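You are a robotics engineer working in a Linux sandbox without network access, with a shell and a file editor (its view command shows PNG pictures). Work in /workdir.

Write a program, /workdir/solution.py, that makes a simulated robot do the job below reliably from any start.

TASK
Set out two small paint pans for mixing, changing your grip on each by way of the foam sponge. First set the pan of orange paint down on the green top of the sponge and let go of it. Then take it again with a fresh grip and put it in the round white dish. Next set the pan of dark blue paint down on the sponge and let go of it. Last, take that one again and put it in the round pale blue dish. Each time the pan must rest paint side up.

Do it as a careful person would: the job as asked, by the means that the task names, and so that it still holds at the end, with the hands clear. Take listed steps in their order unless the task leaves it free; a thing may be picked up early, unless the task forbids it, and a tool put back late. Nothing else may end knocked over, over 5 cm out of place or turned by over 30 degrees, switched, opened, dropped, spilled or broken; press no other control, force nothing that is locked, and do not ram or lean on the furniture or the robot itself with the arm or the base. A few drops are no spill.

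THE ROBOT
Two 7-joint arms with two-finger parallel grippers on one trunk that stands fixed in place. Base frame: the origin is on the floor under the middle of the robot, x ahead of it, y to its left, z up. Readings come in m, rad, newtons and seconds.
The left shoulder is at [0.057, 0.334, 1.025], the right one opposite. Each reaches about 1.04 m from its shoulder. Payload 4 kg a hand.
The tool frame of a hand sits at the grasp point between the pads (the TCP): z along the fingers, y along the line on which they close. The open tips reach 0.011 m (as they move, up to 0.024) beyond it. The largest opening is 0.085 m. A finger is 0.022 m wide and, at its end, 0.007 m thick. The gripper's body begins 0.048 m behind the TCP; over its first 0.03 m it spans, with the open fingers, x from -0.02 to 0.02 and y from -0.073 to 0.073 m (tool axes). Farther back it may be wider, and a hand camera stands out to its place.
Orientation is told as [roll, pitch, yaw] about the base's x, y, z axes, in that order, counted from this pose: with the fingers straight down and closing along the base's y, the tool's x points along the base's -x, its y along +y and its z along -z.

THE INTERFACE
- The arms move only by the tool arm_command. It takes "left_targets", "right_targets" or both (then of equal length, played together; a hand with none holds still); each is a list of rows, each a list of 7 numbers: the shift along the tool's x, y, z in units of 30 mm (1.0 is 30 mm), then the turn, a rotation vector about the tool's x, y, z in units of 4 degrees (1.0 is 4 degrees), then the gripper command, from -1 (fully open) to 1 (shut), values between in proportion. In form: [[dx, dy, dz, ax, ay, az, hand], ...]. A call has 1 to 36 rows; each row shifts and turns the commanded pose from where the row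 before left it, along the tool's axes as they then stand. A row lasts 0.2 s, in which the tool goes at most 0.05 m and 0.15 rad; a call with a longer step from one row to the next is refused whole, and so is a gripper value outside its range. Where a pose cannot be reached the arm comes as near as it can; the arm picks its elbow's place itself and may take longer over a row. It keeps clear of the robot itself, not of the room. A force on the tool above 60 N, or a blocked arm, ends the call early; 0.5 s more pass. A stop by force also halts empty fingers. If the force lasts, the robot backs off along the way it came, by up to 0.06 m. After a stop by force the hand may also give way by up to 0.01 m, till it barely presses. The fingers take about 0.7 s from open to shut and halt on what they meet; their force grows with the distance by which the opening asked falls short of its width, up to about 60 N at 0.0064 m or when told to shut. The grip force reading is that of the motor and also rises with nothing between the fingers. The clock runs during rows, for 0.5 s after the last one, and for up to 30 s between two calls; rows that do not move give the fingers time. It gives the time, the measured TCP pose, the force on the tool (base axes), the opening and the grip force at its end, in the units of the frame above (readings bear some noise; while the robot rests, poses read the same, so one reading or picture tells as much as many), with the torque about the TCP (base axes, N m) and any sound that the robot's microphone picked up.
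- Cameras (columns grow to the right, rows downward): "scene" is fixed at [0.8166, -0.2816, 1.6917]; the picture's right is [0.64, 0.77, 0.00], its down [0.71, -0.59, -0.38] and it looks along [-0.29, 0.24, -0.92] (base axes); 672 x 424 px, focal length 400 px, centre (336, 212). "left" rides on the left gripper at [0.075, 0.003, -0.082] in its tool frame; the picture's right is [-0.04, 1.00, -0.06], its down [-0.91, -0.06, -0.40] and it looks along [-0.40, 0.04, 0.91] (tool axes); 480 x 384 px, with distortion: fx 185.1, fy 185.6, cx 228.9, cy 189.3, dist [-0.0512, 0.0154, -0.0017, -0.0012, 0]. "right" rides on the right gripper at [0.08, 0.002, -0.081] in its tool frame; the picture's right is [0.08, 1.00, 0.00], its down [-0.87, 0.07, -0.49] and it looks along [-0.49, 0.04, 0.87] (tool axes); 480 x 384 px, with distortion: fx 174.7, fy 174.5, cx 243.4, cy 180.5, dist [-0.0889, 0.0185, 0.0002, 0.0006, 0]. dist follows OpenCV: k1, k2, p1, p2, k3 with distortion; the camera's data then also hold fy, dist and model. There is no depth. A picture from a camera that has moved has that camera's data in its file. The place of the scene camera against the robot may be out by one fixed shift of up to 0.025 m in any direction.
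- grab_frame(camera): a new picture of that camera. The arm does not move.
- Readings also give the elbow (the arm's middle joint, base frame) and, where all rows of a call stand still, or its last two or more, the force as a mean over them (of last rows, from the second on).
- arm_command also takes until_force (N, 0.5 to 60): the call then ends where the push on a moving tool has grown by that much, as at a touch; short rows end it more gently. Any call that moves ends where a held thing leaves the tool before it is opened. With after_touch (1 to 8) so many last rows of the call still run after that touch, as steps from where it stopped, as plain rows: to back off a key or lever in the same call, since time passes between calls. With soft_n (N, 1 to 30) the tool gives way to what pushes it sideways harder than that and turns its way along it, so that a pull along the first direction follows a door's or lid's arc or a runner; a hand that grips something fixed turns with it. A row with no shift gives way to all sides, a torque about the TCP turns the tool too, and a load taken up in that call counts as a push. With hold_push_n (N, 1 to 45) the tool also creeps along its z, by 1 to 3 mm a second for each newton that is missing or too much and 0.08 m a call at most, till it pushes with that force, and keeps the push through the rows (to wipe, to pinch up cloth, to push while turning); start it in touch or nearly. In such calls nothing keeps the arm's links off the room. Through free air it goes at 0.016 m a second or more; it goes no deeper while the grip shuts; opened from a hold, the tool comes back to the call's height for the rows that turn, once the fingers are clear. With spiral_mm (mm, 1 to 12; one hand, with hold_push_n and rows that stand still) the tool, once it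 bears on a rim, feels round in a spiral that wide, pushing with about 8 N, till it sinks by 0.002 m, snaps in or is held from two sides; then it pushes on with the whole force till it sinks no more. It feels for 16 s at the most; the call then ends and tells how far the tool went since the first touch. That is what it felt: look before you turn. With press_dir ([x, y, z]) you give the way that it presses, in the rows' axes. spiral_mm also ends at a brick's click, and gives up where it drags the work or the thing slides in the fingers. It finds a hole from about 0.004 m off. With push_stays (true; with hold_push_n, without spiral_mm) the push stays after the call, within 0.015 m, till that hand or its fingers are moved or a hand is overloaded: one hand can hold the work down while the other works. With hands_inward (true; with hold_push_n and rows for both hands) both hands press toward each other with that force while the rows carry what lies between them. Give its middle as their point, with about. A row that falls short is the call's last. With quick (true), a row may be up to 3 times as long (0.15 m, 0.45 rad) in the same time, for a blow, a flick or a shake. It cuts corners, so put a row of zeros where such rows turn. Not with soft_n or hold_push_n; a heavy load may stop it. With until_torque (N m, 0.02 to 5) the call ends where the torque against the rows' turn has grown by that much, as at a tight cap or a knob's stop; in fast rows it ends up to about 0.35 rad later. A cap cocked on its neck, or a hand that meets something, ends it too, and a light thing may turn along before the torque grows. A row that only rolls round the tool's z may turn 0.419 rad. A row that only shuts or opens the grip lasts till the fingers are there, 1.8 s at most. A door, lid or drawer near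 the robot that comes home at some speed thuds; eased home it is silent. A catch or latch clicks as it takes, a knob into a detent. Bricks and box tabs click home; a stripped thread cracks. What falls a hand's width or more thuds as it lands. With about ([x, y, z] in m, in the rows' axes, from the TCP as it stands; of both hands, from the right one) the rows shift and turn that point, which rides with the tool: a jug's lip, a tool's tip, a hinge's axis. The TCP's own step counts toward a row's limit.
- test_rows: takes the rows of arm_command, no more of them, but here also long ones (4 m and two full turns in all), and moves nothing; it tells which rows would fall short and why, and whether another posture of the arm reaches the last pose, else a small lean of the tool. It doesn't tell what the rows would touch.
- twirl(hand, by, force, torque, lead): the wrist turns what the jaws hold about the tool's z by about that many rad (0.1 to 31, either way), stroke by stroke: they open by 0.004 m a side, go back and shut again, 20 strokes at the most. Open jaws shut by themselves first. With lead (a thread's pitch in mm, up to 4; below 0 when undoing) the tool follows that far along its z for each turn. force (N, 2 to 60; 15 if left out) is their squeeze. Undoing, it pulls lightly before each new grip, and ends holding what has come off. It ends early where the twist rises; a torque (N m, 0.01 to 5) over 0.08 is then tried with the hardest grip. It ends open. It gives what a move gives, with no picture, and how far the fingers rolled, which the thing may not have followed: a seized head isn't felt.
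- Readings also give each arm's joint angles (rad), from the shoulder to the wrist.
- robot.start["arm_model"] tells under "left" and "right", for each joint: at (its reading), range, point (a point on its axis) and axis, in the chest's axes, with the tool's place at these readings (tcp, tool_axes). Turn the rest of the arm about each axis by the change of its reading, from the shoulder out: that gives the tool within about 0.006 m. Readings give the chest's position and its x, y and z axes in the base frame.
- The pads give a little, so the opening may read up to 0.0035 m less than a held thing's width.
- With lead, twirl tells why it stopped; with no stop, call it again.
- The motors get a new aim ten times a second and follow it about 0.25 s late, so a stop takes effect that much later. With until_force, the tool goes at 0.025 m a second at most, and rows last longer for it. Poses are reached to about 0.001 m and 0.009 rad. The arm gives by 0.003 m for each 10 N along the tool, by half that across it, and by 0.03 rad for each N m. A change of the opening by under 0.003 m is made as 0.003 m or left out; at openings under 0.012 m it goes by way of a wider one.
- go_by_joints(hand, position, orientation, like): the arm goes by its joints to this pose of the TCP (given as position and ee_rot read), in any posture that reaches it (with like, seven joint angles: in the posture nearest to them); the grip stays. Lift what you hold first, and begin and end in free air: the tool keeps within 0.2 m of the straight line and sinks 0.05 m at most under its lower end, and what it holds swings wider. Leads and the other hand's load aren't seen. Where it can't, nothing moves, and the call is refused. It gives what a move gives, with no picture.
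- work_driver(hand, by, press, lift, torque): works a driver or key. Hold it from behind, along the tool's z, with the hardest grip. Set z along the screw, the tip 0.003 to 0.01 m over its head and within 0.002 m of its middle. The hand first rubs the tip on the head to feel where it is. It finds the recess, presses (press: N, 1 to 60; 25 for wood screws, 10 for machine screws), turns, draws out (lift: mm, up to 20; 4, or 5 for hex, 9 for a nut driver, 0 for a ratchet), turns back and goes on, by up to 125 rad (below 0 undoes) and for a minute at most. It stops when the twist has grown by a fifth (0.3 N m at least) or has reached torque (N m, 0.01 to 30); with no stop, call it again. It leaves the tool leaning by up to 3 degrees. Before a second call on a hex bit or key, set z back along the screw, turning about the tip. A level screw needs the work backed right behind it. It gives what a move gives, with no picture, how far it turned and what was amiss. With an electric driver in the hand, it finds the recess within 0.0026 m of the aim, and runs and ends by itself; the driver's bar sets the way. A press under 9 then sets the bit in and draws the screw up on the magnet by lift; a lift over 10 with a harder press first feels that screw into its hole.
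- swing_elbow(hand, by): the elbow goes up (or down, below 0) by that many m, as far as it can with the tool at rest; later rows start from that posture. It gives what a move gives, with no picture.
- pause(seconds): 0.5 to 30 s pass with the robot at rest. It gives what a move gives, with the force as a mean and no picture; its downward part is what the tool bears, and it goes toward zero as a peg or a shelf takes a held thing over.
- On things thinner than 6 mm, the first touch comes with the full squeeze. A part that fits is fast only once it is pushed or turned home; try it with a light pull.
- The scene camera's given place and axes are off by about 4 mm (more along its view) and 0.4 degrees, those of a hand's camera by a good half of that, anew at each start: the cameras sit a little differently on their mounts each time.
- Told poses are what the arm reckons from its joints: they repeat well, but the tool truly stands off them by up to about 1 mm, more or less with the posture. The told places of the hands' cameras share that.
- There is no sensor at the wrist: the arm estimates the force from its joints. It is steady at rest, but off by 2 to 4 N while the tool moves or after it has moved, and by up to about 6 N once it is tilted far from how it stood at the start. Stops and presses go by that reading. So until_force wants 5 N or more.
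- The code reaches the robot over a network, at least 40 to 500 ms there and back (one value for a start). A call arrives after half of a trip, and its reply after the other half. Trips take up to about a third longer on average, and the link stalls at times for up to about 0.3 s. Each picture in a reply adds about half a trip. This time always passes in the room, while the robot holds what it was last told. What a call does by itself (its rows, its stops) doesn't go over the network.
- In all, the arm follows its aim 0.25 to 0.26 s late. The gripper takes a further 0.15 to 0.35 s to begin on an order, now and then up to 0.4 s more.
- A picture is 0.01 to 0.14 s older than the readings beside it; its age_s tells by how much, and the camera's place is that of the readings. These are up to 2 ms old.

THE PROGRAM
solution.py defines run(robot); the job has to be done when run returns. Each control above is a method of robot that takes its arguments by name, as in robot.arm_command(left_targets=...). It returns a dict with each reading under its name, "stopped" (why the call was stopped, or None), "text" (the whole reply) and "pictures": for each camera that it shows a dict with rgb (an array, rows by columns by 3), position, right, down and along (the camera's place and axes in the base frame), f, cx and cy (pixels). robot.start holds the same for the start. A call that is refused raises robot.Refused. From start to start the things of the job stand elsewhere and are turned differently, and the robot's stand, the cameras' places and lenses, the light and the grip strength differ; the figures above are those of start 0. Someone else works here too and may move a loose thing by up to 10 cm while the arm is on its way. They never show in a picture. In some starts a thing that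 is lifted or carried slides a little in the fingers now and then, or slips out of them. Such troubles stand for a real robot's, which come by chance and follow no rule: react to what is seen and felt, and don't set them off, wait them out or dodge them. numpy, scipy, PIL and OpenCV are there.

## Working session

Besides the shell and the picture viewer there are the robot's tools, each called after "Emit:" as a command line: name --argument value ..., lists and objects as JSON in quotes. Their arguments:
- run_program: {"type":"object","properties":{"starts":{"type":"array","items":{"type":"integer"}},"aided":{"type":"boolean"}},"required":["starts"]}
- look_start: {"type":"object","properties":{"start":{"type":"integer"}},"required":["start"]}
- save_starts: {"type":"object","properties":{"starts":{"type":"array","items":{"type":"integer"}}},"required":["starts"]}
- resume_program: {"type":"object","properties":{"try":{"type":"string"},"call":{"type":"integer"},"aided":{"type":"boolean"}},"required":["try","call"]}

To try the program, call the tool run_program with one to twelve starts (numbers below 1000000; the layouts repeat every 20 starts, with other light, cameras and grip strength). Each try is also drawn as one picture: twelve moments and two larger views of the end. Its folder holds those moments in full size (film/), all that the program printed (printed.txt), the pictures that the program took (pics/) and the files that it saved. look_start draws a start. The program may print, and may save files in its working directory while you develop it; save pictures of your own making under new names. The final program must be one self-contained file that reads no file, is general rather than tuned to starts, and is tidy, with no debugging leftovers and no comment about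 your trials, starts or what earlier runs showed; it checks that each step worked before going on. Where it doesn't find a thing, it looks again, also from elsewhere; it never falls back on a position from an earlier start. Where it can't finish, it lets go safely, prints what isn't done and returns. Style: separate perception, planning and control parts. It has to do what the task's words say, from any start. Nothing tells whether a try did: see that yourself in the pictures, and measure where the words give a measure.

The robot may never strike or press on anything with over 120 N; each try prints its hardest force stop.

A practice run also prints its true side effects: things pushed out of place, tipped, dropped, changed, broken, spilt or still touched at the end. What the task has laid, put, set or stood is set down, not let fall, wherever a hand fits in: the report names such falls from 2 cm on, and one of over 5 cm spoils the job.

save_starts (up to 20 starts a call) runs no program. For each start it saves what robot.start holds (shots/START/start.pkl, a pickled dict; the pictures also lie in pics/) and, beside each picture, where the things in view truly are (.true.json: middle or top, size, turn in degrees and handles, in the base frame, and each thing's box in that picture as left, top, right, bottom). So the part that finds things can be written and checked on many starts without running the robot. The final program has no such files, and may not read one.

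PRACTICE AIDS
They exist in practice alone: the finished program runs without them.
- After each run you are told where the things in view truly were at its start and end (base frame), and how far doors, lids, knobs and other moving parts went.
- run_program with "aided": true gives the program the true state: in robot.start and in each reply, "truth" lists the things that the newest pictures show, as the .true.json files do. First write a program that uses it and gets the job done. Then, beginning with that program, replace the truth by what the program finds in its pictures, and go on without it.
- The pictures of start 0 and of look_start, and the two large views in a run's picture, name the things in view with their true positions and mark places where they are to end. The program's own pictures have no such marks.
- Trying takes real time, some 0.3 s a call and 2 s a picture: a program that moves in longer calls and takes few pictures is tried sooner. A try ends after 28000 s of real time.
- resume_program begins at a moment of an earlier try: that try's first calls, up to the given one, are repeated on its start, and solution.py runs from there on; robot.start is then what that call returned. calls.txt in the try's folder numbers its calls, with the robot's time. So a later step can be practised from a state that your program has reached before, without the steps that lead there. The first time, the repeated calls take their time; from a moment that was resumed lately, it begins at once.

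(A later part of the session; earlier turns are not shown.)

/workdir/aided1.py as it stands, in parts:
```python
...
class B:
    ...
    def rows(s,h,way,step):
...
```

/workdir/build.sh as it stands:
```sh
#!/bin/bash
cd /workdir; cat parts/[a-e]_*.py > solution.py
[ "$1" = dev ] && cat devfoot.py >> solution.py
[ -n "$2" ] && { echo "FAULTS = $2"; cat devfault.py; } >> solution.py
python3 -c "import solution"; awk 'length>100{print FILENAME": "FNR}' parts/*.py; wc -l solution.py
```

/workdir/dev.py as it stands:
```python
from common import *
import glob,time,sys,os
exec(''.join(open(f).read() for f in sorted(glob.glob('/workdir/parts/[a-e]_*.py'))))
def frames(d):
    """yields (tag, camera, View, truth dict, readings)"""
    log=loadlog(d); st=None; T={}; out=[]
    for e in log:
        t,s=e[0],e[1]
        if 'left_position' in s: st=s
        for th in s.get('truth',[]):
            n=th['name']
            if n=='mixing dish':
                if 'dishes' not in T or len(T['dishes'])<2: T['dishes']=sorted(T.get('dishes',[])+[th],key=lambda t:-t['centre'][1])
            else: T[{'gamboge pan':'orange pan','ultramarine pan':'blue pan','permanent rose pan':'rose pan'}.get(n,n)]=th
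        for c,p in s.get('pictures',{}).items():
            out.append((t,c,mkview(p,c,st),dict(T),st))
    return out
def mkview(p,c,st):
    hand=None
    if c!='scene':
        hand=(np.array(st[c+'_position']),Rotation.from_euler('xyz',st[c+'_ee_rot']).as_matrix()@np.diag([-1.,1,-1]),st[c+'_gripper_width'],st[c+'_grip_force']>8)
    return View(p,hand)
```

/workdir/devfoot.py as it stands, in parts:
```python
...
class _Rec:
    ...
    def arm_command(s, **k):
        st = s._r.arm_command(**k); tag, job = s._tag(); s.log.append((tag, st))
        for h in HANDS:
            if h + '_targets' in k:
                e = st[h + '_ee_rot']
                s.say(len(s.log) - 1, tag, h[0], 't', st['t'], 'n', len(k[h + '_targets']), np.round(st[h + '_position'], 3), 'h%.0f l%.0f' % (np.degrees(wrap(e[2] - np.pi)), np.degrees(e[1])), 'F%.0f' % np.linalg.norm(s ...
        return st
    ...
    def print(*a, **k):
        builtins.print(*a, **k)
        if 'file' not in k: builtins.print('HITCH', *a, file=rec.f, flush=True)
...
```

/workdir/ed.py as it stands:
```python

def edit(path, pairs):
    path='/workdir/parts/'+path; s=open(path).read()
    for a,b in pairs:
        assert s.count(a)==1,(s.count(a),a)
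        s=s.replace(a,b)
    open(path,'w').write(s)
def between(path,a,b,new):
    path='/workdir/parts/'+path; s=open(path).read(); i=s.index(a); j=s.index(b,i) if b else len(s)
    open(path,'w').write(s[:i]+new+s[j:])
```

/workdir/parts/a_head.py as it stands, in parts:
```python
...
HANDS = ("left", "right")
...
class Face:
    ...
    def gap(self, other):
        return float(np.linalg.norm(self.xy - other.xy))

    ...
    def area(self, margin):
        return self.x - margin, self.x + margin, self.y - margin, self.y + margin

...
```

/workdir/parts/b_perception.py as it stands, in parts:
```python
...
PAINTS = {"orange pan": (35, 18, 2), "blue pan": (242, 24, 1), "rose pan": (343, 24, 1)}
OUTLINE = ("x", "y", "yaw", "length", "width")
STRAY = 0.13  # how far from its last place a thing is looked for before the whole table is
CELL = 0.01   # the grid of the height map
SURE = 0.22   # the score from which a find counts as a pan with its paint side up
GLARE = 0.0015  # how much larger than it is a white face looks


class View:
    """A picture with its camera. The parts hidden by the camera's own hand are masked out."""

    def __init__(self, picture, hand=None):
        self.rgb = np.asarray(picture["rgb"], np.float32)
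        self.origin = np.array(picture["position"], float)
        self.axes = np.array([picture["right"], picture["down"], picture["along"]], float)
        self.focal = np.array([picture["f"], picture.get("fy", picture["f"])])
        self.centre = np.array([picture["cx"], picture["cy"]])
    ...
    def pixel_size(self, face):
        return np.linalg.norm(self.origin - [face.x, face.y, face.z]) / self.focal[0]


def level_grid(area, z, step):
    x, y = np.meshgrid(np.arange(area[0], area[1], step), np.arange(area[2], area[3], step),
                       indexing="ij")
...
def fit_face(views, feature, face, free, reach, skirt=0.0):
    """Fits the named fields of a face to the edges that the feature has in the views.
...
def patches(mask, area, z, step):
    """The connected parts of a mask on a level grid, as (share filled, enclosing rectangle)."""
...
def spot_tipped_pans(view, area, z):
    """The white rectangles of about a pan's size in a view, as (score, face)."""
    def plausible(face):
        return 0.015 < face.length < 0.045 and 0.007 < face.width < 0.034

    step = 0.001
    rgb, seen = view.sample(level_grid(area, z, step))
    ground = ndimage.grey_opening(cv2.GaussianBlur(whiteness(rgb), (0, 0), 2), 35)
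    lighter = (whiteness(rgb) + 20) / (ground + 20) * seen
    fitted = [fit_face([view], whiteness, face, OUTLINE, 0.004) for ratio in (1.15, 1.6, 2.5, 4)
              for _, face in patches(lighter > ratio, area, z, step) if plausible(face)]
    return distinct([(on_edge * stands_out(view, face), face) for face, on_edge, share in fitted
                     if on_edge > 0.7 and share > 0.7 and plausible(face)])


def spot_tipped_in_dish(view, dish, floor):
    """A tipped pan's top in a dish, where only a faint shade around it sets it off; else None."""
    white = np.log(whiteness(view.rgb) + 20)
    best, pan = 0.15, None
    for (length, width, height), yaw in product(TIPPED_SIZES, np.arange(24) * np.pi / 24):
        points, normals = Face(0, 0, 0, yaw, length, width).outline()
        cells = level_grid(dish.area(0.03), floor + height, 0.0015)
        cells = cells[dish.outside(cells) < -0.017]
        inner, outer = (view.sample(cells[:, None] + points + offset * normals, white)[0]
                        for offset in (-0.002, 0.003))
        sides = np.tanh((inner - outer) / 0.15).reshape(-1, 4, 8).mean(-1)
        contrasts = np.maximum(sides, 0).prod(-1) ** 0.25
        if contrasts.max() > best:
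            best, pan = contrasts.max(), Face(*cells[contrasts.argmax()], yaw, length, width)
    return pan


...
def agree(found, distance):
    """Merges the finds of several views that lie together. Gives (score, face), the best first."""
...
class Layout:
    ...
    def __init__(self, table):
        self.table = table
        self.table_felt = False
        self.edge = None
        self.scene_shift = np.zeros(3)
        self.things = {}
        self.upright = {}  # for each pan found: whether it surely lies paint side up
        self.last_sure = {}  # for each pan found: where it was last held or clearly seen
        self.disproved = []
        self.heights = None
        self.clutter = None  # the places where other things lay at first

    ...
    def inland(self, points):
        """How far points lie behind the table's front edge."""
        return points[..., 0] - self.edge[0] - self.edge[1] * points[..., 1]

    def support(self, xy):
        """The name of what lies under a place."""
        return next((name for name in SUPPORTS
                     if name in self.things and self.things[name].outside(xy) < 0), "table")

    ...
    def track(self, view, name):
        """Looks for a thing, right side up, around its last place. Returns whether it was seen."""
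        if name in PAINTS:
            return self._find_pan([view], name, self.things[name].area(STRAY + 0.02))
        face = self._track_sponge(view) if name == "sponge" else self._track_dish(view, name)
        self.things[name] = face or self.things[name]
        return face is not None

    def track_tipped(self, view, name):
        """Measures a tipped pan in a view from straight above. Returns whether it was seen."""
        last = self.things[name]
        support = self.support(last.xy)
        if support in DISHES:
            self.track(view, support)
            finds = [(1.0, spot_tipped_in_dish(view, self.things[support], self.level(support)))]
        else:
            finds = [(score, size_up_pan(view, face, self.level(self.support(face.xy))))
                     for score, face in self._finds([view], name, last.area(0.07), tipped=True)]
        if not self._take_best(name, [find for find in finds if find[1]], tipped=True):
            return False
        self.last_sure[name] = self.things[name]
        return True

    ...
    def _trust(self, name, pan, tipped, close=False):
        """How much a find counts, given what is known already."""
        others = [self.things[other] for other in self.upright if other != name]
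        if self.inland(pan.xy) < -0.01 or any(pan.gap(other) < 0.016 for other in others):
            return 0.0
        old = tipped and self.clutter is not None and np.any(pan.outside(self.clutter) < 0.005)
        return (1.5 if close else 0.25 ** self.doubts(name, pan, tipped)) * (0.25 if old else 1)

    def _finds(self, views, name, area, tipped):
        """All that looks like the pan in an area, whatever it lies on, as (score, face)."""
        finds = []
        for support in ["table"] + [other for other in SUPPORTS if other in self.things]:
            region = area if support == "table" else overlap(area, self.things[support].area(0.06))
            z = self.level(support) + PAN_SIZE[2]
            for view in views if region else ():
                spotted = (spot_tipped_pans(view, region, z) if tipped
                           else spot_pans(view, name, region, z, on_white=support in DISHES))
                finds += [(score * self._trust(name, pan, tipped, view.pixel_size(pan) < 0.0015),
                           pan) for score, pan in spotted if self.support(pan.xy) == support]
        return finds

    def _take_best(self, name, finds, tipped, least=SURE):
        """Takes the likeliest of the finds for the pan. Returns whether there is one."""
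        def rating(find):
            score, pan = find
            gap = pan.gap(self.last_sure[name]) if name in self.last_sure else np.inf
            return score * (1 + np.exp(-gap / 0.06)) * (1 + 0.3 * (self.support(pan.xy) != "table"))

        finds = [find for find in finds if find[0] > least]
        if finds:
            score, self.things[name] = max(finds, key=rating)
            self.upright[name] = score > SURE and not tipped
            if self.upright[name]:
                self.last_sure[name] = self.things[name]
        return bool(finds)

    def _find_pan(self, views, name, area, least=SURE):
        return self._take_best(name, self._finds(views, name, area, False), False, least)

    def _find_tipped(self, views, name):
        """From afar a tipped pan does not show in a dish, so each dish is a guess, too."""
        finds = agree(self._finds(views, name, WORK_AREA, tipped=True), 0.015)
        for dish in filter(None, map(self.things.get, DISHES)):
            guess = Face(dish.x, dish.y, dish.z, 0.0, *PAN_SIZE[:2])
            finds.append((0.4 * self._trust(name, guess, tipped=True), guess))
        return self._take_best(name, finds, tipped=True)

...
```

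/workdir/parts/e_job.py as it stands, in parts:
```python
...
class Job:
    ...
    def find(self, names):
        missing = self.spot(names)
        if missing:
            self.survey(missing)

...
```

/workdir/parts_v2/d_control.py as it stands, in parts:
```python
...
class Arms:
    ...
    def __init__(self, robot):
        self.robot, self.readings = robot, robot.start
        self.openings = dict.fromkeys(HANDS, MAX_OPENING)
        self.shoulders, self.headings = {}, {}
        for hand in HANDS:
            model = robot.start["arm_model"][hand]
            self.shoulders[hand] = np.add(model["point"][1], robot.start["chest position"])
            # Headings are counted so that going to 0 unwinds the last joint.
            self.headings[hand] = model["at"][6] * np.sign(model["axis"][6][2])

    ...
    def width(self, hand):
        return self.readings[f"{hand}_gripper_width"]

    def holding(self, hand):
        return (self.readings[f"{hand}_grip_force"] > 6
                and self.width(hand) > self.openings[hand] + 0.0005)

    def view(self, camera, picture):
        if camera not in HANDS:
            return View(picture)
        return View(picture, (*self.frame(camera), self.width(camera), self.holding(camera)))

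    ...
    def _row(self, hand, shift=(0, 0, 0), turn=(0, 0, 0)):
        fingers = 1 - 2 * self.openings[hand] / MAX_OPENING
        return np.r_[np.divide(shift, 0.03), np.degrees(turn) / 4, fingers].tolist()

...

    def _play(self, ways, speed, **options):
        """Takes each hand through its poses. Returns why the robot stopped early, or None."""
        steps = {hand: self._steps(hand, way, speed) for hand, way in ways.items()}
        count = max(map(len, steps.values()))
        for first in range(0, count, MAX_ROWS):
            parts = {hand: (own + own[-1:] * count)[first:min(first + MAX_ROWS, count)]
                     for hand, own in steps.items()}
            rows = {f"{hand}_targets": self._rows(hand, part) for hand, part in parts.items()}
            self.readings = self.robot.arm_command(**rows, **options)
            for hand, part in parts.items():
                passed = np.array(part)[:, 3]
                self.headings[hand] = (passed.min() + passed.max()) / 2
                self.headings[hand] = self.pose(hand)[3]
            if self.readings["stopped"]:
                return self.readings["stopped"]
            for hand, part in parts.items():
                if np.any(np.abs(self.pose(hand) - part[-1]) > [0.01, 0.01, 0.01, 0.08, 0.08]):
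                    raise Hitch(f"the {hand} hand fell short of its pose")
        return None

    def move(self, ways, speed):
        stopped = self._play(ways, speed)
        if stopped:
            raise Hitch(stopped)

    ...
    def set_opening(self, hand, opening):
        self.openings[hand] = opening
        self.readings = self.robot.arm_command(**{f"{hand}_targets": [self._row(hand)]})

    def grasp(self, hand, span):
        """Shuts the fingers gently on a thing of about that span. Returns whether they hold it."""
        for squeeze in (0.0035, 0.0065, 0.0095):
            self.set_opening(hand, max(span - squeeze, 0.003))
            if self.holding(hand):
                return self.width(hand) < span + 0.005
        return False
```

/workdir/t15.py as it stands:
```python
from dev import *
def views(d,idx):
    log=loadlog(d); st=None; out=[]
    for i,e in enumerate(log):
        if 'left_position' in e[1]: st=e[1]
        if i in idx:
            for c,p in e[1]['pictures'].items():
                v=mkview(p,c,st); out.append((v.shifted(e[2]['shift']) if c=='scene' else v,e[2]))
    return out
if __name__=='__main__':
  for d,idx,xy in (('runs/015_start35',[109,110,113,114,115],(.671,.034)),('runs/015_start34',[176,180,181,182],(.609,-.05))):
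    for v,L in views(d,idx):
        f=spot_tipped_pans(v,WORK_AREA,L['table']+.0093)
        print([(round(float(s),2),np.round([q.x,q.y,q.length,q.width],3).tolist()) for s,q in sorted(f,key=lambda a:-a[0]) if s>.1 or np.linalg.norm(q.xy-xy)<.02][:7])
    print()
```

```bash
cd /workdir && python3 - <<'E'
from ed import *
edit('d_control.py',[
("""        self.shoulders, self.headings = {}, {}
""","""        self.holding = dict.fromkeys(HANDS, False)
        self.shoulders, self.headings = {}, {}
"""),
("""    def holding(self, hand):
        return (self.readings[f"{hand}_grip_force"] > 6
                and self.width(hand) > self.openings[hand] + 0.0005)

""",""),
("self.holding(camera)","self.holding[camera]"),
("if self.holding(hand):","if self.holding[hand]:"),
("""    def _play(self, ways""","""    def _command(self, **arguments):
        \"\"\"Sends rows. The grip force may read 0 in a hold, so that lasts till the fingers move.\"\"\"
        widths = {hand: self.width(hand) for hand in HANDS}
        self.readings = self.robot.arm_command(**arguments)
        for hand in HANDS:
            pressing = (self.readings[f"{hand}_grip_force"] > 6
                        and self.width(hand) > self.openings[hand] + 0.0005)
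            unmoved = abs(self.width(hand) - widths[hand]) < 0.0007
            self.holding[hand] = pressing or (self.holding[hand] and unmoved)

    def _play(self, ways"""),
("self.readings = self.robot.arm_command(**rows, **options)","self._command(**rows, **options)"),
("""self.readings = self.robot.arm_command(**{f"{hand}_targets": [self._row(hand)]})""","""self._command(**{f"{hand}_targets": [self._row(hand)]})"""),
])
edit('b_perception.py',[
("best, pan = 0.15, None","best, pan = 0.45, None"),
("""                        for offset in (-0.002, 0.003))
        sides = np.tanh((inner - outer) / 0.15).reshape(-1, 4, 8).mean(-1)
        contrasts = np.maximum(sides, 0).prod(-1) ** 0.25
""","""                        for offset in (-0.002, 0.002))
        contrasts = np.tanh((inner - outer) / 0.15).reshape(-1, 4, 8).mean(-1).min(-1)
"""),
("""    fitted = [fit_face([view], whiteness, face, OUTLINE, 0.004) for ratio in (1.15, 1.6, 2.5, 4)
              for _, face in patches(lighter > ratio, area, z, step) if plausible(face)]
""","""    masks = [lighter > ratio for ratio in (1.15, 1.6, 2.5, 4)]
    masks += [ndimage.binary_opening(mask, iterations=3) for mask in masks[2:]]  # without rims
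    fitted = [fit_face([view], whiteness, face, OUTLINE, 0.004) for mask in masks
              for _, face in patches(mask, area, z, step) if plausible(face)]
"""),
("""        if name in PAINTS:
            return self._find_pan([view], name, self.things[name].area(STRAY + 0.02))
""","""        if name in PAINTS:
            seen = self._find_pan([view], name, self.things[name].area(STRAY + 0.02))
            if seen and view.close_to(self.things[name]):
                self.last_sure[name] = self.things[name]
            return seen
"""),
("""        return np.linalg.norm(self.origin - [face.x, face.y, face.z]) / self.focal[0]
""","""        return np.linalg.norm(self.origin - [face.x, face.y, face.z]) / self.focal[0]

    def close_to(self, face):
        return self.pixel_size(face) < 0.0015
"""),
("""                finds += [(score * self._trust(name, pan, tipped, view.pixel_size(pan) < 0.0015),
                           pan) for score, pan in spotted if self.support(pan.xy) == support]
""","""                finds += [(score * self._trust(name, pan, tipped, view.close_to(pan)), pan)
                          for score, pan in spotted if self.support(pan.xy) == support]
"""),
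("""            if self.upright[name]:
                self.last_sure[name] = self.things[name]
""",""),
("""            gap = pan.gap(self.last_sure[name]) if name in self.last_sure else np.inf
            return score * (1 + np.exp(-gap / 0.06)) * (1 + 0.3 * (self.support(pan.xy) != "table"))

""","""            nearness = np.exp(-pan.gap(last) / 0.06) if last else 0
            return score * (1 + nearness) * (1 if self.support(pan.xy) == "table" else 1.3)

        last = self.last_sure.get(name) or self.things.get(name)
"""),
("""        if self.inland(pan.xy) < -0.01 or any(pan.gap(other) < 0.016 for other in others):
""","""        if (self.inland(pan.xy) < -0.01 or any(pan.gap(other) < 0.016 for other in others)
                or pan.gap(self.last_sure.get(name, pan)) > FARTHEST):
"""),
("where it was last held or clearly seen","where it was last held or seen from close by"),
])
between('b_perception.py','STRAY = 0.13','class View','''STRAY = 0.13    # how far from its last place a thing is looked for before the whole table is
FARTHEST = 0.3  # how far a pan can get from where it surely was
CELL = 0.01     # the grid of the height map
SURE = 0.22     # the score from which a find counts as a pan with its paint side up
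GLARE = 0.0015  # how much larger than it is a white face looks


''')
import re
s=open('parts/e_job.py').read(); s=re.sub(r'holding\(([\w.]+)\)',r'holding[\1]',s); open('parts/e_job.py','w').write(s)
E
./build.sh dev; python3 - <<'E'
from t15 import *
for v,L in views('runs/020_start39',[48,52,53,54]):
    print([(round(float(s),2),np.round([q.x,q.y,q.length,q.width],3).tolist()) for s,q in spot_tipped_pans(v,(.68,.84,.09,.25),.7426) if s>0])
E
```

```text
1614 solution.py
[(0.75, [0.763, 0.17, 0.031, 0.01])]
[(0.78, [0.761, 0.168, 0.03, 0.016])]
[(0.53, [0.767, 0.178, 0.031, 0.011])]
[(0.8, [0.764, 0.17, 0.031, 0.012])]
```

```bash
cd /workdir && python3 - <<'E'
from ed import *
between('b_perception.py','    def _take_best','    def _find_tipped','''    def _take_best(self, name, finds, upright, least=SURE):
        """Takes the likeliest of the finds for the pan. Returns whether there is one."""
        def rating(find):
            score, pan = find
            nearness = np.exp(-pan.gap(last) / 0.06) if last else 0
            return score * (1 + nearness) * (1 if self.support(pan.xy) == "table" else 1.3)

        last = self.last_sure.get(name) or self.things.get(name)
        finds = [find for find in finds if find[0] > least]
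        if finds:
            self.things[name], self.upright[name] = max(finds, key=rating)[1], upright
        return bool(finds)

    def _find_pan(self, views, name, area, least=SURE):
        finds = [find for find in self._finds(views, name, area, tipped=False) if find[0] > least]
        return self._take_best(name, agree(finds, 0.015), least >= SURE, least)

''')
edit('b_perception.py',[("if find[1]], tipped=True)","if find[1]], upright=False)"),("self._take_best(name, finds, tipped=True)","self._take_best(name, finds, upright=False)")])
E
./build.sh dev
```

```text
1614 solution.py
```

Emit:
resume_program --try "020_start39" --call 47 --aided true

```text
start 39: the program ran to its end; ended at 267 s after 78 calls; force stops 0; side effects: pan gamboge tipped; picture: runs/021_start39/film.png
truly, at the start (base frame, m): gamboge pan middle [0.706, 0.176, 0.737], turned 12.0 degrees; sponge middle [0.697, 0.084, 0.748]; mixing dish middle [0.658, -0.051, 0.744], turned 108.0 degrees; ultramarine pan middle [0.733, 0.335, 0.737], turned -162.0 degrees; mixing dish middle [0.66, -0.221, 0.744], turned -134.0 degrees; kitchen roll middle [0.657, 0.472, 0.839], turned -172.0 degrees; permanent rose pan middle [0.767, 0.196, 0.737], turned -35.0 degrees; brush drawer middle [0.762, 0.393, 0.644], slid to 0.0 (shut 0.0, open 0.319); measuring jug middle [0.705, -0.456, 0.802], turned -5.0 degrees; test paper middle [0.924, 0.379, 0.733], its own corners [[0.848, 0.423, 0.733], [0.854, 0.327, 0.733], [0.999, 0.336, 0.733], [0.993, 0.432, 0.733]], 100% lying open; paint tin lid middle [0.883, 0.539, 0.752], turned to -0.0 degrees (shut 0.0, open 180.0)
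truly, at the end (base frame, m): gamboge pan middle [0.76, 0.166, 0.742], turned -44.0 degrees; sponge middle [0.697, 0.084, 0.748]; mixing dish middle [0.658, -0.051, 0.744], turned 108.0 degrees; ultramarine pan middle [0.733, 0.335, 0.737], turned -162.0 degrees; mixing dish middle [0.66, -0.221, 0.744], turned -134.0 degrees; permanent rose pan middle [0.767, 0.196, 0.737], turned -35.0 degrees; round paintbrush bristles middle [0.94, 0.172, 0.738], turned to 0.0 degrees (shut 0.0, open 55.0); colour wheel sheet middle [0.952, 0.064, 0.733], its own corners [[0.845, 0.214, 0.733], [0.839, -0.081, 0.733], [1.06, -0.086, 0.733], [1.066, 0.209, 0.733]], 100% lying open; measuring jug middle [0.705, -0.456, 0.802], turned -5.0 degrees; round paintbrush middle [0.981, 0.094, 0.737], turned 118.0 degrees; kitchen roll middle [0.657, 0.472, 0.839], turned -172.0 degrees; small paintbrush middle [0.931, -0.117, 0.736], turned -7.0 degrees; test paper middle [0.924, 0.379, 0.733], its own corners [[0.848, 0.423, 0.733], [0.854, 0.327, 0.733], [0.999, 0.336, 0.733], [0.993, 0.432, 0.733]], 100% lying open; black paintbrush middle [0.928, -0.158, 0.736], turned -9.0 degrees; permanent rose swatch middle [1.098, 0.131, 0.733], its own corners [[1.068, 0.143, 0.734], [1.067, 0.123, 0.733], [1.128, 0.119, 0.733], [1.13, 0.139, 0.733]], 100% lying open; lemon yellow swatch middle [1.097, 0.082, 0.733], its own corners [[1.067, 0.093, 0.733], [1.066, 0.074, 0.733], [1.128, 0.071, 0.733], [1.129, 0.09, 0.733]], 100% lying open
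truly, parts that move: brush drawer slides from 0 (shut) to 319 (open) mm: 0 at the start, 0 to 0 on the way, 0 at the end; paint tin lid turns from 0 (shut) to 180 (open) degrees: -0 at the start, -0 to -0 on the way, -0 at the end; paint drawer slides from 0 (shut) to 319 (open) mm: 0 at the start, 0 to 0 on the way, 0 at the end; round paintbrush bristles turns from 0 (shut) to 55 (open) degrees: 0 at the start, 0 to 0 on the way, 0 at the end
On the way to a lookout: the left hand fell short of its pose
On the way to a lookout: the left hand fell short of its pose
Bringing the orange pan to the sponge: the left hand fell short of its pose
On the way to a lookout: the left hand fell short of its pose
Bringing the orange pan to the sponge: no camera gets safely over the place
On the way to a lookout: the left hand fell short of its pose
Bringing the orange pan to the sponge: the left hand fell short of its pose
On the way to a lookout: the left hand fell short of its pose
Bringing the orange pan to the sponge: no camera gets safely over the place
On the way to a lookout: the left hand fell short of its pose
Bringing the orange pan to the sponge: no camera gets safely over the place
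On the way to a lookout: the left hand fell short of its pose
Bringing the orange pan to the sponge: no camera gets safely over the place
On the way to a lookout: the left hand fell short of its pose
Bringing the orange pan to the sponge: no camera gets safely over the place
On the way to a lookout: the left hand fell short of its pose
Bringing the orange pan to the sponge: the left hand fell short of its pose
On the way to a lookout: the left hand fell short of its pose
Bringing the orange pan to the sponge: no camera gets safely over the place
On the way to a lookout: the left hand fell short of its pose
Bringing the orange pan to the sponge: no camera gets safely over the place
Stopped: the orange pan did not get to the sponge in 10 attempts
Stopped: the left hand fell short of its pose
Not done: setting the orange pan down on the sponge
Not done: setting the orange pan down on the white dish
Not done: setting the blue pan down on the sponge
Not done: setting the blue pan down on the blue dish
```

```bash
cd /workdir && ./build.sh dev "{'near':3,'dish':2,'sponge':2,'table':1}"
```

```text
1643 solution.py
```

Emit:
run_program --starts '[38,41,42,43,46,47]' --aided true

```text
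start 38: the program ran to its end; ended at 747 s after 403 calls; force stops 0; side effects: none; picture: runs/022_start38/film.png
truly, at the start (base frame, m): gamboge pan middle [0.654, 0.224, 0.704], turned 76.0 degrees; sponge middle [0.65, 0.137, 0.715]; mixing dish middle [0.776, 0.039, 0.71], turned -49.0 degrees; ultramarine pan middle [0.754, 0.306, 0.704], turned 57.0 degrees; mixing dish middle [0.751, -0.141, 0.71], turned 104.0 degrees; permanent rose pan middle [0.812, 0.178, 0.704], turned -95.0 degrees; brush drawer middle [0.809, 0.372, 0.615], slid to 0.0 (shut 0.0, open 0.305); paint drawer middle [0.79, -0.237, 0.615], slid to 0.0 (shut 0.0, open 0.305); measuring jug middle [0.951, 0.304, 0.772], turned -124.0 degrees
truly, at the end (base frame, m): gamboge pan middle [0.775, 0.043, 0.708], turned 120.0 degrees; sponge middle [0.65, 0.137, 0.715]; mixing dish middle [0.777, 0.041, 0.711], turned -49.0 degrees; ultramarine pan middle [0.753, -0.129, 0.708], turned 105.0 degrees; mixing dish middle [0.751, -0.133, 0.711], turned 102.0 degrees
truly, parts that move: brush drawer slides from 0 (shut) to 305 (open) mm: 0 at the start, 0 to 0 on the way, 0 at the end; paint drawer slides from 0 (shut) to 305 (open) mm: 0 at the start, 0 to 0 on the way, 0 at the end; round paintbrush bristles turns from 0 (shut) to 55 (open) degrees: 0 at the start, 0 to 0 on the way, 0 at the end; paint tin lid turns from 0 (shut) to 180 (open) degrees: -0 at the start, -0 to -0 on the way, -0 at the end; black paintbrush bristles turns from 0 (shut) to 55 (open) degrees: 0 at the start, 0 to 0 on the way, 0 at the end; small paintbrush bristles turns from 0 (shut) to 55 (open) degrees: 0 at the start, 0 to 0 on the way, 0 at the end
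FAULT: sponge
Bringing the orange pan to the sponge: rig
FAULT: near
Bringing the orange pan to the sponge: rig
FAULT: near
Bringing the orange pan to the sponge: rig
FAULT: sponge
Bringing the orange pan to the sponge: rig
FAULT: table
Bringing the orange pan to the sponge: rig
FAULT: near
Bringing the orange pan to the sponge: rig
Bringing the blue pan to the sponge: stopped in row 4 (left hand): the held thing left the tool; the commanded pose is now the measured one
FAULT: dish
Bringing the blue pan to the blue dish: rig
Bringing the blue pan to the blue dish: the blue pan is not where it was seen
FAULT: dish
Bringing the blue pan to the blue dish: rig

start 41: the program ran to its end; ended at 532 s after 315 calls; force stops 0; side effects: none; picture: runs/022_start41/film.png
truly, at the start (base frame, m): gamboge pan middle [0.653, 0.305, 0.79], turned -108.0 degrees; sponge middle [0.612, 0.126, 0.802]; mixing dish middle [0.683, -0.097, 0.797], turned 173.0 degrees; ultramarine pan middle [0.681, 0.361, 0.79], turned -34.0 degrees; mixing dish middle [0.786, -0.328, 0.797], turned -87.0 degrees; measuring jug middle [0.676, 0.55, 0.86], turned -91.0 degrees; permanent rose pan middle [0.757, 0.197, 0.79], turned -27.0 degrees; paint drawer middle [0.753, -0.272, 0.69], slid to 0.0 (shut 0.0, open 0.343)
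truly, at the end (base frame, m): gamboge pan middle [0.684, -0.097, 0.794], turned 120.0 degrees; sponge middle [0.612, 0.126, 0.802]; mixing dish middle [0.685, -0.097, 0.797], turned 173.0 degrees; ultramarine pan middle [0.788, -0.328, 0.794], turned -45.0 degrees; mixing dish middle [0.787, -0.327, 0.797], turned -86.0 degrees; measuring jug middle [0.676, 0.559, 0.86], turned -91.0 degrees
truly, parts that move: paint drawer slides from 0 (shut) to 343 (open) mm: 0 at the start, 0 to 0 on the way, 0 at the end; brush drawer slides from 0 (shut) to 343 (open) mm: 0 at the start, 0 to 0 on the way, 0 at the end; round paintbrush bristles turns from 0 (shut) to 55 (open) degrees: 0 at the start, 0 to 0 on the way, 0 at the end; paint tin lid turns from 0 (shut) to 180 (open) degrees: -0 at the start, -0 to -0 on the way, -0 at the end; small paintbrush bristles turns from 0 (shut) to 55 (open) degrees: 0 at the start, 0 to 0 on the way, 0 at the end; black paintbrush bristles turns from 0 (shut) to 55 (open) degrees: 0 at the start, 0 to 0 on the way, 0 at the end; mister button slides from 0 (shut) to 6 (open) mm: -0 at the start, -0 to -0 on the way, -0 at the end
FAULT: table
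Bringing the orange pan to the sponge: rig
FAULT: sponge
Bringing the orange pan to the sponge: rig
FAULT: sponge
Bringing the orange pan to the sponge: rig
Bringing the orange pan to the sponge: the orange pan is not where it was seen
FAULT: near
Bringing the orange pan to the sponge: rig
FAULT: near
Bringing the orange pan to the sponge: rig
FAULT: near
Bringing the orange pan to the sponge: rig
FAULT: dish
Bringing the orange pan to the white dish: rig
FAULT: dish
Bringing the orange pan to the white dish: rig

start 42: the program ran to its end; ended at 639 s after 372 calls; force stops 0; side effects: none; picture: runs/022_start42/film.png
truly, at the start (base frame, m): gamboge pan middle [0.61, 0.201, 0.713], turned 161.0 degrees; sponge middle [0.606, 0.109, 0.724]; mixing dish middle [0.733, -0.009, 0.719], turned 107.0 degrees; ultramarine pan middle [0.666, 0.367, 0.713], turned 106.0 degrees; mixing dish middle [0.733, -0.148, 0.719], turned -164.0 degrees; kitchen roll middle [0.815, 0.376, 0.809], turned -131.0 degrees; measuring jug middle [0.686, 0.595, 0.775], turned -94.0 degrees; permanent rose pan middle [0.765, 0.237, 0.713], turned -72.0 degrees; brush drawer middle [0.729, 0.422, 0.622], slid to 0.0 (shut 0.0, open 0.311); paint tin lid middle [0.838, 0.572, 0.727], turned to -0.0 degrees (shut 0.0, open 180.0)
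truly, at the end (base frame, m): gamboge pan middle [0.734, -0.008, 0.717], turned -60.0 degrees; sponge middle [0.608, 0.104, 0.724]; mixing dish middle [0.734, -0.008, 0.719], turned 107.0 degrees; ultramarine pan middle [0.734, -0.148, 0.717], turned -90.0 degrees; mixing dish middle [0.735, -0.148, 0.719], turned -164.0 degrees; measuring jug middle [0.686, 0.595, 0.775], turned -94.0 degrees; kitchen roll middle [0.815, 0.376, 0.809], turned -131.0 degrees; brush pot middle [0.76, -0.304, 0.755], turned 78.0 degrees
truly, parts that move: brush drawer slides from 0 (shut) to 311 (open) mm: 0 at the start, 0 to 0 on the way, 0 at the end; paint tin lid turns from 0 (shut) to 180 (open) degrees: -0 at the start, -0 to -0 on the way, -0 at the end; paint drawer slides from 0 (shut) to 311 (open) mm: 0 at the start, 0 to 0 on the way, 0 at the end; round paintbrush bristles turns from 0 (shut) to 55 (open) degrees: 0 at the start, 0 to 0 on the way, 0 at the end; black paintbrush bristles turns from 0 (shut) to 55 (open) degrees: 0 at the start, 0 to 0 on the way, 0 at the end; small paintbrush bristles turns from 0 (shut) to 55 (open) degrees: 0 at the start, 0 to 0 on the way, 0 at the end
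FAULT: table
Bringing the orange pan to the sponge: rig
FAULT: near
Bringing the orange pan to the sponge: rig
FAULT: sponge
Bringing the orange pan to the sponge: rig
FAULT: near
Bringing the orange pan to the sponge: rig
FAULT: sponge
Bringing the orange pan to the white dish: rig
FAULT: near
Bringing the blue pan to the sponge: rig
FAULT: dish
Bringing the blue pan to the blue dish: rig
FAULT: dish
Bringing the blue pan to the blue dish: rig

start 43: the program ran to its end; ended at 413 s after 227 calls; force stops 0; side effects: none; picture: runs/022_start43/film.png
truly, at the start (base frame, m): gamboge pan middle [0.718, 0.257, 0.813], turned -59.0 degrees; sponge middle [0.661, 0.095, 0.825]; mixing dish middle [0.777, -0.043, 0.82], turned -160.0 degrees; ultramarine pan middle [0.755, 0.36, 0.813], turned 3.0 degrees; mixing dish middle [0.69, -0.244, 0.82], turned -38.0 degrees; permanent rose pan middle [0.816, 0.196, 0.813], turned -2.0 degrees
truly, at the end (base frame, m): gamboge pan middle [0.776, -0.042, 0.817], turned -60.0 degrees; sponge middle [0.66, 0.095, 0.825]; mixing dish middle [0.778, -0.043, 0.82], turned -160.0 degrees; ultramarine pan middle [0.69, -0.244, 0.817], turned -75.0 degrees; mixing dish middle [0.691, -0.244, 0.82], turned -38.0 degrees; brush pot middle [0.81, -0.379, 0.865], turned -140.0 degrees
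truly, parts that move: round paintbrush bristles turns from 0 (shut) to 55 (open) degrees: 0 at the start, 0 to 0 on the way, 0 at the end; paint tin lid turns from 0 (shut) to 180 (open) degrees: -0 at the start, -0 to -0 on the way, -0 at the end; paint drawer slides from 0 (shut) to 353 (open) mm: 0 at the start, 0 to 0 on the way, 0 at the end; brush drawer slides from 0 (shut) to 353 (open) mm: 0 at the start, 0 to 0 on the way, 0 at the end
FAULT: near
Bringing the orange pan to the sponge: rig
FAULT: table
Bringing the orange pan to the sponge: rig
FAULT: near
Bringing the blue pan to the sponge: rig
FAULT: sponge
Bringing the blue pan to the sponge: rig
FAULT: near
Bringing the blue pan to the sponge: rig

start 46: the program ran to its end; ended at 636 s after 332 calls; force stops 0; side effects: none; picture: runs/022_start46/film.png
truly, at the start (base frame, m): gamboge pan middle [0.584, 0.136, 0.726], turned -167.0 degrees; sponge middle [0.61, 0.009, 0.738]; mixing dish middle [0.71, -0.127, 0.733], turned 157.0 degrees; ultramarine pan middle [0.755, 0.192, 0.726], turned 179.0 degrees; mixing dish middle [0.632, -0.424, 0.733], turned -144.0 degrees; measuring jug middle [0.671, 0.428, 0.797], turned 27.0 degrees; permanent rose pan middle [0.783, 0.14, 0.726], turned -93.0 degrees
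truly, at the end (base frame, m): gamboge pan middle [0.714, -0.123, 0.73], turned -135.0 degrees; sponge middle [0.61, 0.008, 0.738]; mixing dish middle [0.711, -0.128, 0.733], turned 157.0 degrees; ultramarine pan middle [0.633, -0.424, 0.73], turned 75.0 degrees; mixing dish middle [0.633, -0.424, 0.733], turned -144.0 degrees; measuring jug middle [0.671, 0.428, 0.797], turned 27.0 degrees
truly, parts that move: paint drawer slides from 0 (shut) to 317 (open) mm: 0 at the start, 0 to 0 on the way, 0 at the end; brush drawer slides from 0 (shut) to 317 (open) mm: 0 at the start, 0 to 0 on the way, 0 at the end; round paintbrush bristles turns from 0 (shut) to 55 (open) degrees: 0 at the start, 0 to 0 on the way, 0 at the end; paint tin lid turns from 0 (shut) to 180 (open) degrees: -0 at the start, -0 to -0 on the way, -0 at the end; black paintbrush bristles turns from 0 (shut) to 55 (open) degrees: 0 at the start, 0 to 0 on the way, 0 at the end; small paintbrush bristles turns from 0 (shut) to 55 (open) degrees: 0 at the start, 0 to 0 on the way, 0 at the end
Bringing the orange pan to the sponge: the orange pan lies otherwise than it was seen
FAULT: near
Bringing the orange pan to the sponge: rig
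FAULT: table
Bringing the orange pan to the sponge: rig
Bringing the orange pan to the sponge: the orange pan is not where it was seen
FAULT: near
Bringing the orange pan to the sponge: rig
FAULT: sponge
Bringing the orange pan to the white dish: rig
FAULT: near
Bringing the orange pan to the white dish: rig
FAULT: sponge
Bringing the orange pan to the white dish: rig
FAULT: dish
Bringing the orange pan to the white dish: rig
FAULT: dish
Bringing the blue pan to the blue dish: rig

start 47: the program ran to its end; ended at 555 s after 313 calls; force stops 0; side effects: none; picture: runs/022_start47/film.png
truly, at the start (base frame, m): gamboge pan middle [0.629, 0.195, 0.711], turned 154.0 degrees; sponge middle [0.696, 0.189, 0.722]; mixing dish middle [0.653, 0.023, 0.718], turned -60.0 degrees; ultramarine pan middle [0.696, 0.368, 0.711], turned 65.0 degrees; mixing dish middle [0.69, -0.14, 0.718], turned 40.0 degrees; kitchen roll middle [0.695, 0.525, 0.811], turned 119.0 degrees; permanent rose pan middle [0.767, 0.242, 0.711], turned -88.0 degrees; brush drawer middle [0.741, 0.446, 0.621], slid to 0.0 (shut 0.0, open 0.31)
truly, at the end (base frame, m): gamboge pan middle [0.656, 0.024, 0.715], turned -135.0 degrees; sponge middle [0.695, 0.189, 0.722]; mixing dish middle [0.653, 0.023, 0.718], turned -60.0 degrees; ultramarine pan middle [0.69, -0.139, 0.715], turned -120.0 degrees; mixing dish middle [0.69, -0.14, 0.718], turned 40.0 degrees; kitchen roll middle [0.695, 0.525, 0.811], turned 119.0 degrees
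truly, parts that move: brush drawer slides from 0 (shut) to 310 (open) mm: 0 at the start, 0 to 0 on the way, 0 at the end; round paintbrush bristles turns from 0 (shut) to 55 (open) degrees: 0 at the start, 0 to 0 on the way, 0 at the end; paint drawer slides from 0 (shut) to 310 (open) mm: 0 at the start, 0 to 0 on the way, 0 at the end; paint tin lid turns from 0 (shut) to 180 (open) degrees: -0 at the start, -0 to -0 on the way, -0 at the end
FAULT: sponge
Bringing the blue pan to the sponge: rig
FAULT: sponge
Bringing the blue pan to the sponge: rig
FAULT: near
Bringing the blue pan to the sponge: rig
FAULT: near
Bringing the blue pan to the sponge: rig
FAULT: near
Bringing the blue pan to the sponge: rig
FAULT: table
Bringing the blue pan to the sponge: rig
```

```bash
cd /workdir; ls; ls runs | tail -20; cat runs/021_start39/out.txt | head -80; python3 summ.py 022
```

```text
aided1.py
build.sh
common.py
dev.py
devfault.py
devfoot.py
dump.py
ed.py
explore0.py
kin.py
parts
parts_v1
parts_v2
pics
runs
shots
show.py
slips.py
solution.py
start0
stats.py
summ.py
t1.py
t10.py
t11.py
t12.py
t13.py
t14.py
t15.py
t16.py
t17.py
t18.py
t19.py
t2.py
t20.py
t3.py
t4.py
t5.py
t6.py
t7.py
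t8.py
t9.py
turns.sh
015_start35
016_start34
016_start36
016_start37
017_start36
018_start34
019_start36
020_start20
020_start25
020_start29
020_start30
020_start38
020_start39
021_start39
022_start38
022_start41
022_start42
022_start43
022_start46
022_start47
1 survey l t 80.3 n 36 [0.74  0.129 0.868] h-119 l8 F2 w 0.0851 gf0  ['left hand out of reach, approached as far as the arm can: row 3 (row 3: joint 4 at its end (1 is at the shoulder); short by 0.005 m and 0.122 rad)'] [('gamb', [0.76, 0.166, 0.742], -44.0, 90), ('ultr', [0.733, 0.335, 0.737], -162.0, 0)]
1 survey r t 80.3 n 36 [ 0.497 -0.439  0.94 ] h0 l15 F1 w 0.0851 gf0  ['left hand out of reach, approached as far as the arm can: row 3 (row 3: joint 4 at its end (1 is at the shoulder); short by 0.005 m and 0.122 rad)'] 
HITCH On the way to a lookout: the left hand fell short of its pose
2 pic survey left
3 pic survey right
4 pic survey scene
SURVEY 0.6340 {} {}
5 survey l t 81.7 n 34 [0.739 0.129 0.87 ] h-123 l8 F4 w 0.0851 gf0  ['left hand out of reach, approached as far as the arm can: row 1 (row 1: joint 4 at its end (1 is at the shoulder); short by 0.003 m and 0.07 rad)'] 
5 survey r t 81.7 n 34 [ 0.497 -0.439  0.939] h0 l13 F1 w 0.0851 gf0  ['left hand out of reach, approached as far as the arm can: row 1 (row 1: joint 4 at its end (1 is at the shoulder); short by 0.003 m and 0.07 rad)'] 
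HITCH On the way to a lookout: the left hand fell short of its pose
6 pic survey left
7 pic survey right
8 pic survey scene
SURVEY 0.7321 {'blue pan': True, 'rose pan': True, 'orange pan': False} {'orange pan': [0.7642, 0.1697], 'white dish': [0.6869, -0.4529], 'blue pan': [0.7366, 0.3365], 'sponge': [0.6982, 0.0836], 'rose pan': [0.7681, 0.1964], 'blue dish': [0.6636, -0.2192]}
9 travel<park<approach<look_at<set_upright r t 109.3 n 3 [ 0.498 -0.44   1.04 ] h0 l15 F1 w 0.0851 gf0   
10 travel<approach<look_at<set_upright l t 110.5 n 36 [0.733 0.131 0.869] h-130 l8 F3 w 0.0851 gf0  ['left hand out of reach, approached as far as the arm can: row 2 (row 2: joint 4 at its end (1 is at the shoulder); short by 0.002 m and 0.122 rad)'] 
HITCH Bringing the orange pan to the sponge: the left hand fell short of its pose
11 pic spot<find left
     track sponge [0.6982, 0.0837, 0.7635, 1.155, 0.0894, 0.0609]
     track white dish False
     track blue dish False
     track orange pan False
12 pic spot<find scene
     track white dish [0.6957, -0.438, 0.7551, 0.0, 0.0932, 0.0934]
     track blue dish [0.6619, -0.2182, 0.7551, 0.0, 0.0896, 0.089]
     track orange pan False
13 pic spot<find right
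     track orange pan False
14 survey<find l t 114.7 n 36 [0.724 0.125 0.869] h-143 l8 F2 w 0.0851 gf0  ['left hand out of reach, approached as far as the arm can: row 3 (row 3: joint 4 at its end (1 is at the shoulder); short by 0.004 m and 0.122 rad)'] 
14 survey<find r t 114.7 n 36 [ 0.549 -0.363  1.038] h-0 l15 F1 w 0.0851 gf0  ['left hand out of reach, approached as far as the arm can: row 3 (row 3: joint 4 at its end (1 is at the shoulder); short by 0.004 m and 0.122 rad)'] 
HITCH On the way to a lookout: the left hand fell short of its pose
15 pic survey<find left
16 pic survey<find right
17 pic survey<find scene
SURVEY 0.7321 {'blue pan': True, 'rose pan': True, 'orange pan': False} {'orange pan': [0.7657, 0.169], 'white dish': [0.6623, -0.0488], 'blue pan': [0.7366, 0.3365], 'sponge': [0.6986, 0.0835], 'rose pan': [0.7701, 0.1976], 'blue dish': [0.6647, -0.2189]}
HITCH Bringing the orange pan to the sponge: no camera gets safely over the place
18 pic spot<find left
     track sponge [0.6976, 0.0836, 0.7648, 1.1543, 0.0888, 0.0605]
     track white dish [0.6595, -0.0504, 0.7551, 0.0, 0.0869, 0.0845]
     track blue dish False
     track orange pan False
19 pic spot<find scene
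     track blue dish [0.6619, -0.2183, 0.7551, 0.0, 0.0896, 0.089]
     track orange pan False
20 pic spot<find right
     track orange pan False
21 survey<find l t 132.7 n 36 [0.716 0.122 0.868] h-158 l8 F3 w 0.0851 gf0  ['left hand out of reach, approached as far as the arm can: row 3 (row 3: joint 4 at its end (1 is at the shoulder); short by 0.003 m and 0.122 rad)'] 
21 survey<find r t 132.7 n 36 [ 0.601 -0.286  1.039] h0 l15 F1 w 0.0851 gf0  ['left hand out of reach, approached as far as the arm can: row 3 (row 3: joint 4 at its end (1 is at the shoulder); short by 0.003 m and 0.122 rad)'] 
HITCH On the way to a lookout: the left hand fell short of its pose
22 pic survey<find left
23 pic survey<find right
24 pic survey<find scene
SURVEY 0.7321 {'blue pan': True, 'rose pan': True, 'orange pan': False} {'orange pan': [0.6915, 0.1446], 'white dish': [0.659, -0.0503], 'blue pan': [0.7366, 0.3365], 'sponge': [0.6992, 0.0839], 'rose pan': [0.77, 0.1976], 'blue dish': [0.6648, -0.2189]}
25 travel<park<approach<look_at<set_upright r t 149.1 n 7 [ 0.496 -0.44   1.038] h0 l15 F1 w 0.0851 gf0   
26 travel<approach<look_at<set_upright l t 152.2 n 30 [0.703 0.128 0.866] h167 l8 F2 w 0.0851 gf0  ['left hand out of reach, approached as far as the arm can: row 6 (row 6: joint 4, 7 at its end (1 is at the shoulder); short by 0.001 m and 0.14 rad)'] 
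HITCH Bringing the orange pan to the sponge: the left hand fell short of its pose
27 pic spot<find left
     track sponge [0.6969, 0.0836, 0.7636, 1.153, 0.0897, 0.0606]
     track white dish [0.6585, -0.0511, 0.7551, 0.0, 0.0875, 0.089]
     track blue dish False
     track orange pan False
28 pic spot<find scene
     track blue dish [0.662, -0.2182, 0.7551, 0.0, 0.0896, 0.089]
     track orange pan False
29 pic spot<find right
     track orange pan False
30 survey<find l t 154.2 n 26 [0.703 0.127 0.866] h167 l8 F2 w 0.0847 gf0  ['left hand out of reach, approached as far as the arm can: row 1 (row 1: joint 4, 7 at its end (1 is at the shoulder); short by 0.005 m and 0.122 rad)'] 
30 survey<find r t 154.2 n 26 [ 0.514 -0.414  1.039] h0 l15 F1 w 0.0851 gf0  ['left hand out of reach, approached as far as the arm can: row 1 (row 1: joint 4, 7 at its end (1 is at the shoulder); short by 0.005 m and 0.122 rad)'] 
HITCH On the way to a lookout: the left hand fell short of its pose
31 pic survey<find left
32 pic survey<find right
33 pic survey<find scene
SURVEY 0.7321 {'blue pan': True, 'rose pan': True, 'orange pan': False} {'orange pan': [0.7643, 0.1679], 'white dish': [0.6584, -0.0508], 'blue pan': [0.7326, 0.3347], 'rose pan': [0.7701, 0.1976], 'blue dish': [0.6645, -0.2188]}
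HITCH Bringing the orange pan to the sponge: no camera gets safely over the place
34 pic spot<find left
     track sponge [0.6969, 0.0839, 0.7636, 1.1556, 0.0898, 0.0605]
     track white dish [0.6584, -0.0508, 0.7551, 0.0, 0.0875, 0.089]
     track blue dish False
     track orange pan False
35 pic spot<find scene
022_start38 tilt 180 drop [0, 2, 6, 0, 0, -1, 0, 0, 0, 0] gf [16, 17, 17, 18, 21, 16, 23, 17, 23, 16] clear 45 jug jm 0.35  ['sponge', 'rig', 'near', 'rig', 'near', 'rig', 'sponge', 'rig', 'table', 'rig', 'near', 'rig', 'stopped in row 4 (left hand): held thing left tool; commande', 'dish', 'rig', 'blue pan is not where it was seen', 'dish', 'rig']
022_start41 tilt 91 drop [8, 0, 8, 0, 0, 1, 0] gf [18, 20, 18, 19, 19, 19, 19] clear -4 jug jm 0.32 [(195, 'measuring jug'), (197, 'measuring jug')] ['table', 'rig', 'sponge', 'rig', 'sponge', 'rig', 'orange pan is not where it was seen', 'near', 'rig', 'near', 'rig', 'near', 'rig', 'dish', 'rig', 'dish', 'rig']
022_start42 tilt 180 drop [0, 6, 0, 0, 3, 0, 0, 3, 7, 0] gf [36, 36, 36, 36, 36, 36, 16, 26, 35, 36] clear 10roll jm 0.44 [(262, 'sponge')] ['table', 'rig', 'near', 'rig', 'sponge', 'rig', 'near', 'rig', 'sponge', 'rig', 'near', 'rig', 'dish', 'rig', 'dish', 'rig']
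022_start43 tilt 90 drop [0, 9, 2, 0, 0, 0] gf [27, 22, 36, 29, 37, 36] clear 60roll jm 0.35  ['near', 'rig', 'table', 'rig', 'near', 'rig', 'sponge', 'rig', 'near', 'rig']
022_start46 tilt 180 drop [5, 6, 10, -1, 0, 1, 0] gf [21, 20, 21, 21, 22, 21, 21] clear 82 jug jm 0.47  ['orange pan lies otherwise than it was seen', 'near', 'rig', 'table', 'rig', 'orange pan is not where it was seen', 'near', 'rig', 'sponge', 'rig', 'near', 'rig', 'sponge', 'rig', 'dish', 'rig', 'dish', 'rig']
022_start47 tilt 180 drop [-1, 0, 0, 6, 0, 8, 4, 0, 0] gf [20, 24, 19, 19, 19, 19, 20, 24, 24] clear -4roll jm 0.34  ['sponge', 'rig', 'sponge', 'rig', 'near', 'rig', 'near', 'rig', 'near', 'rig', 'table', 'rig']
```

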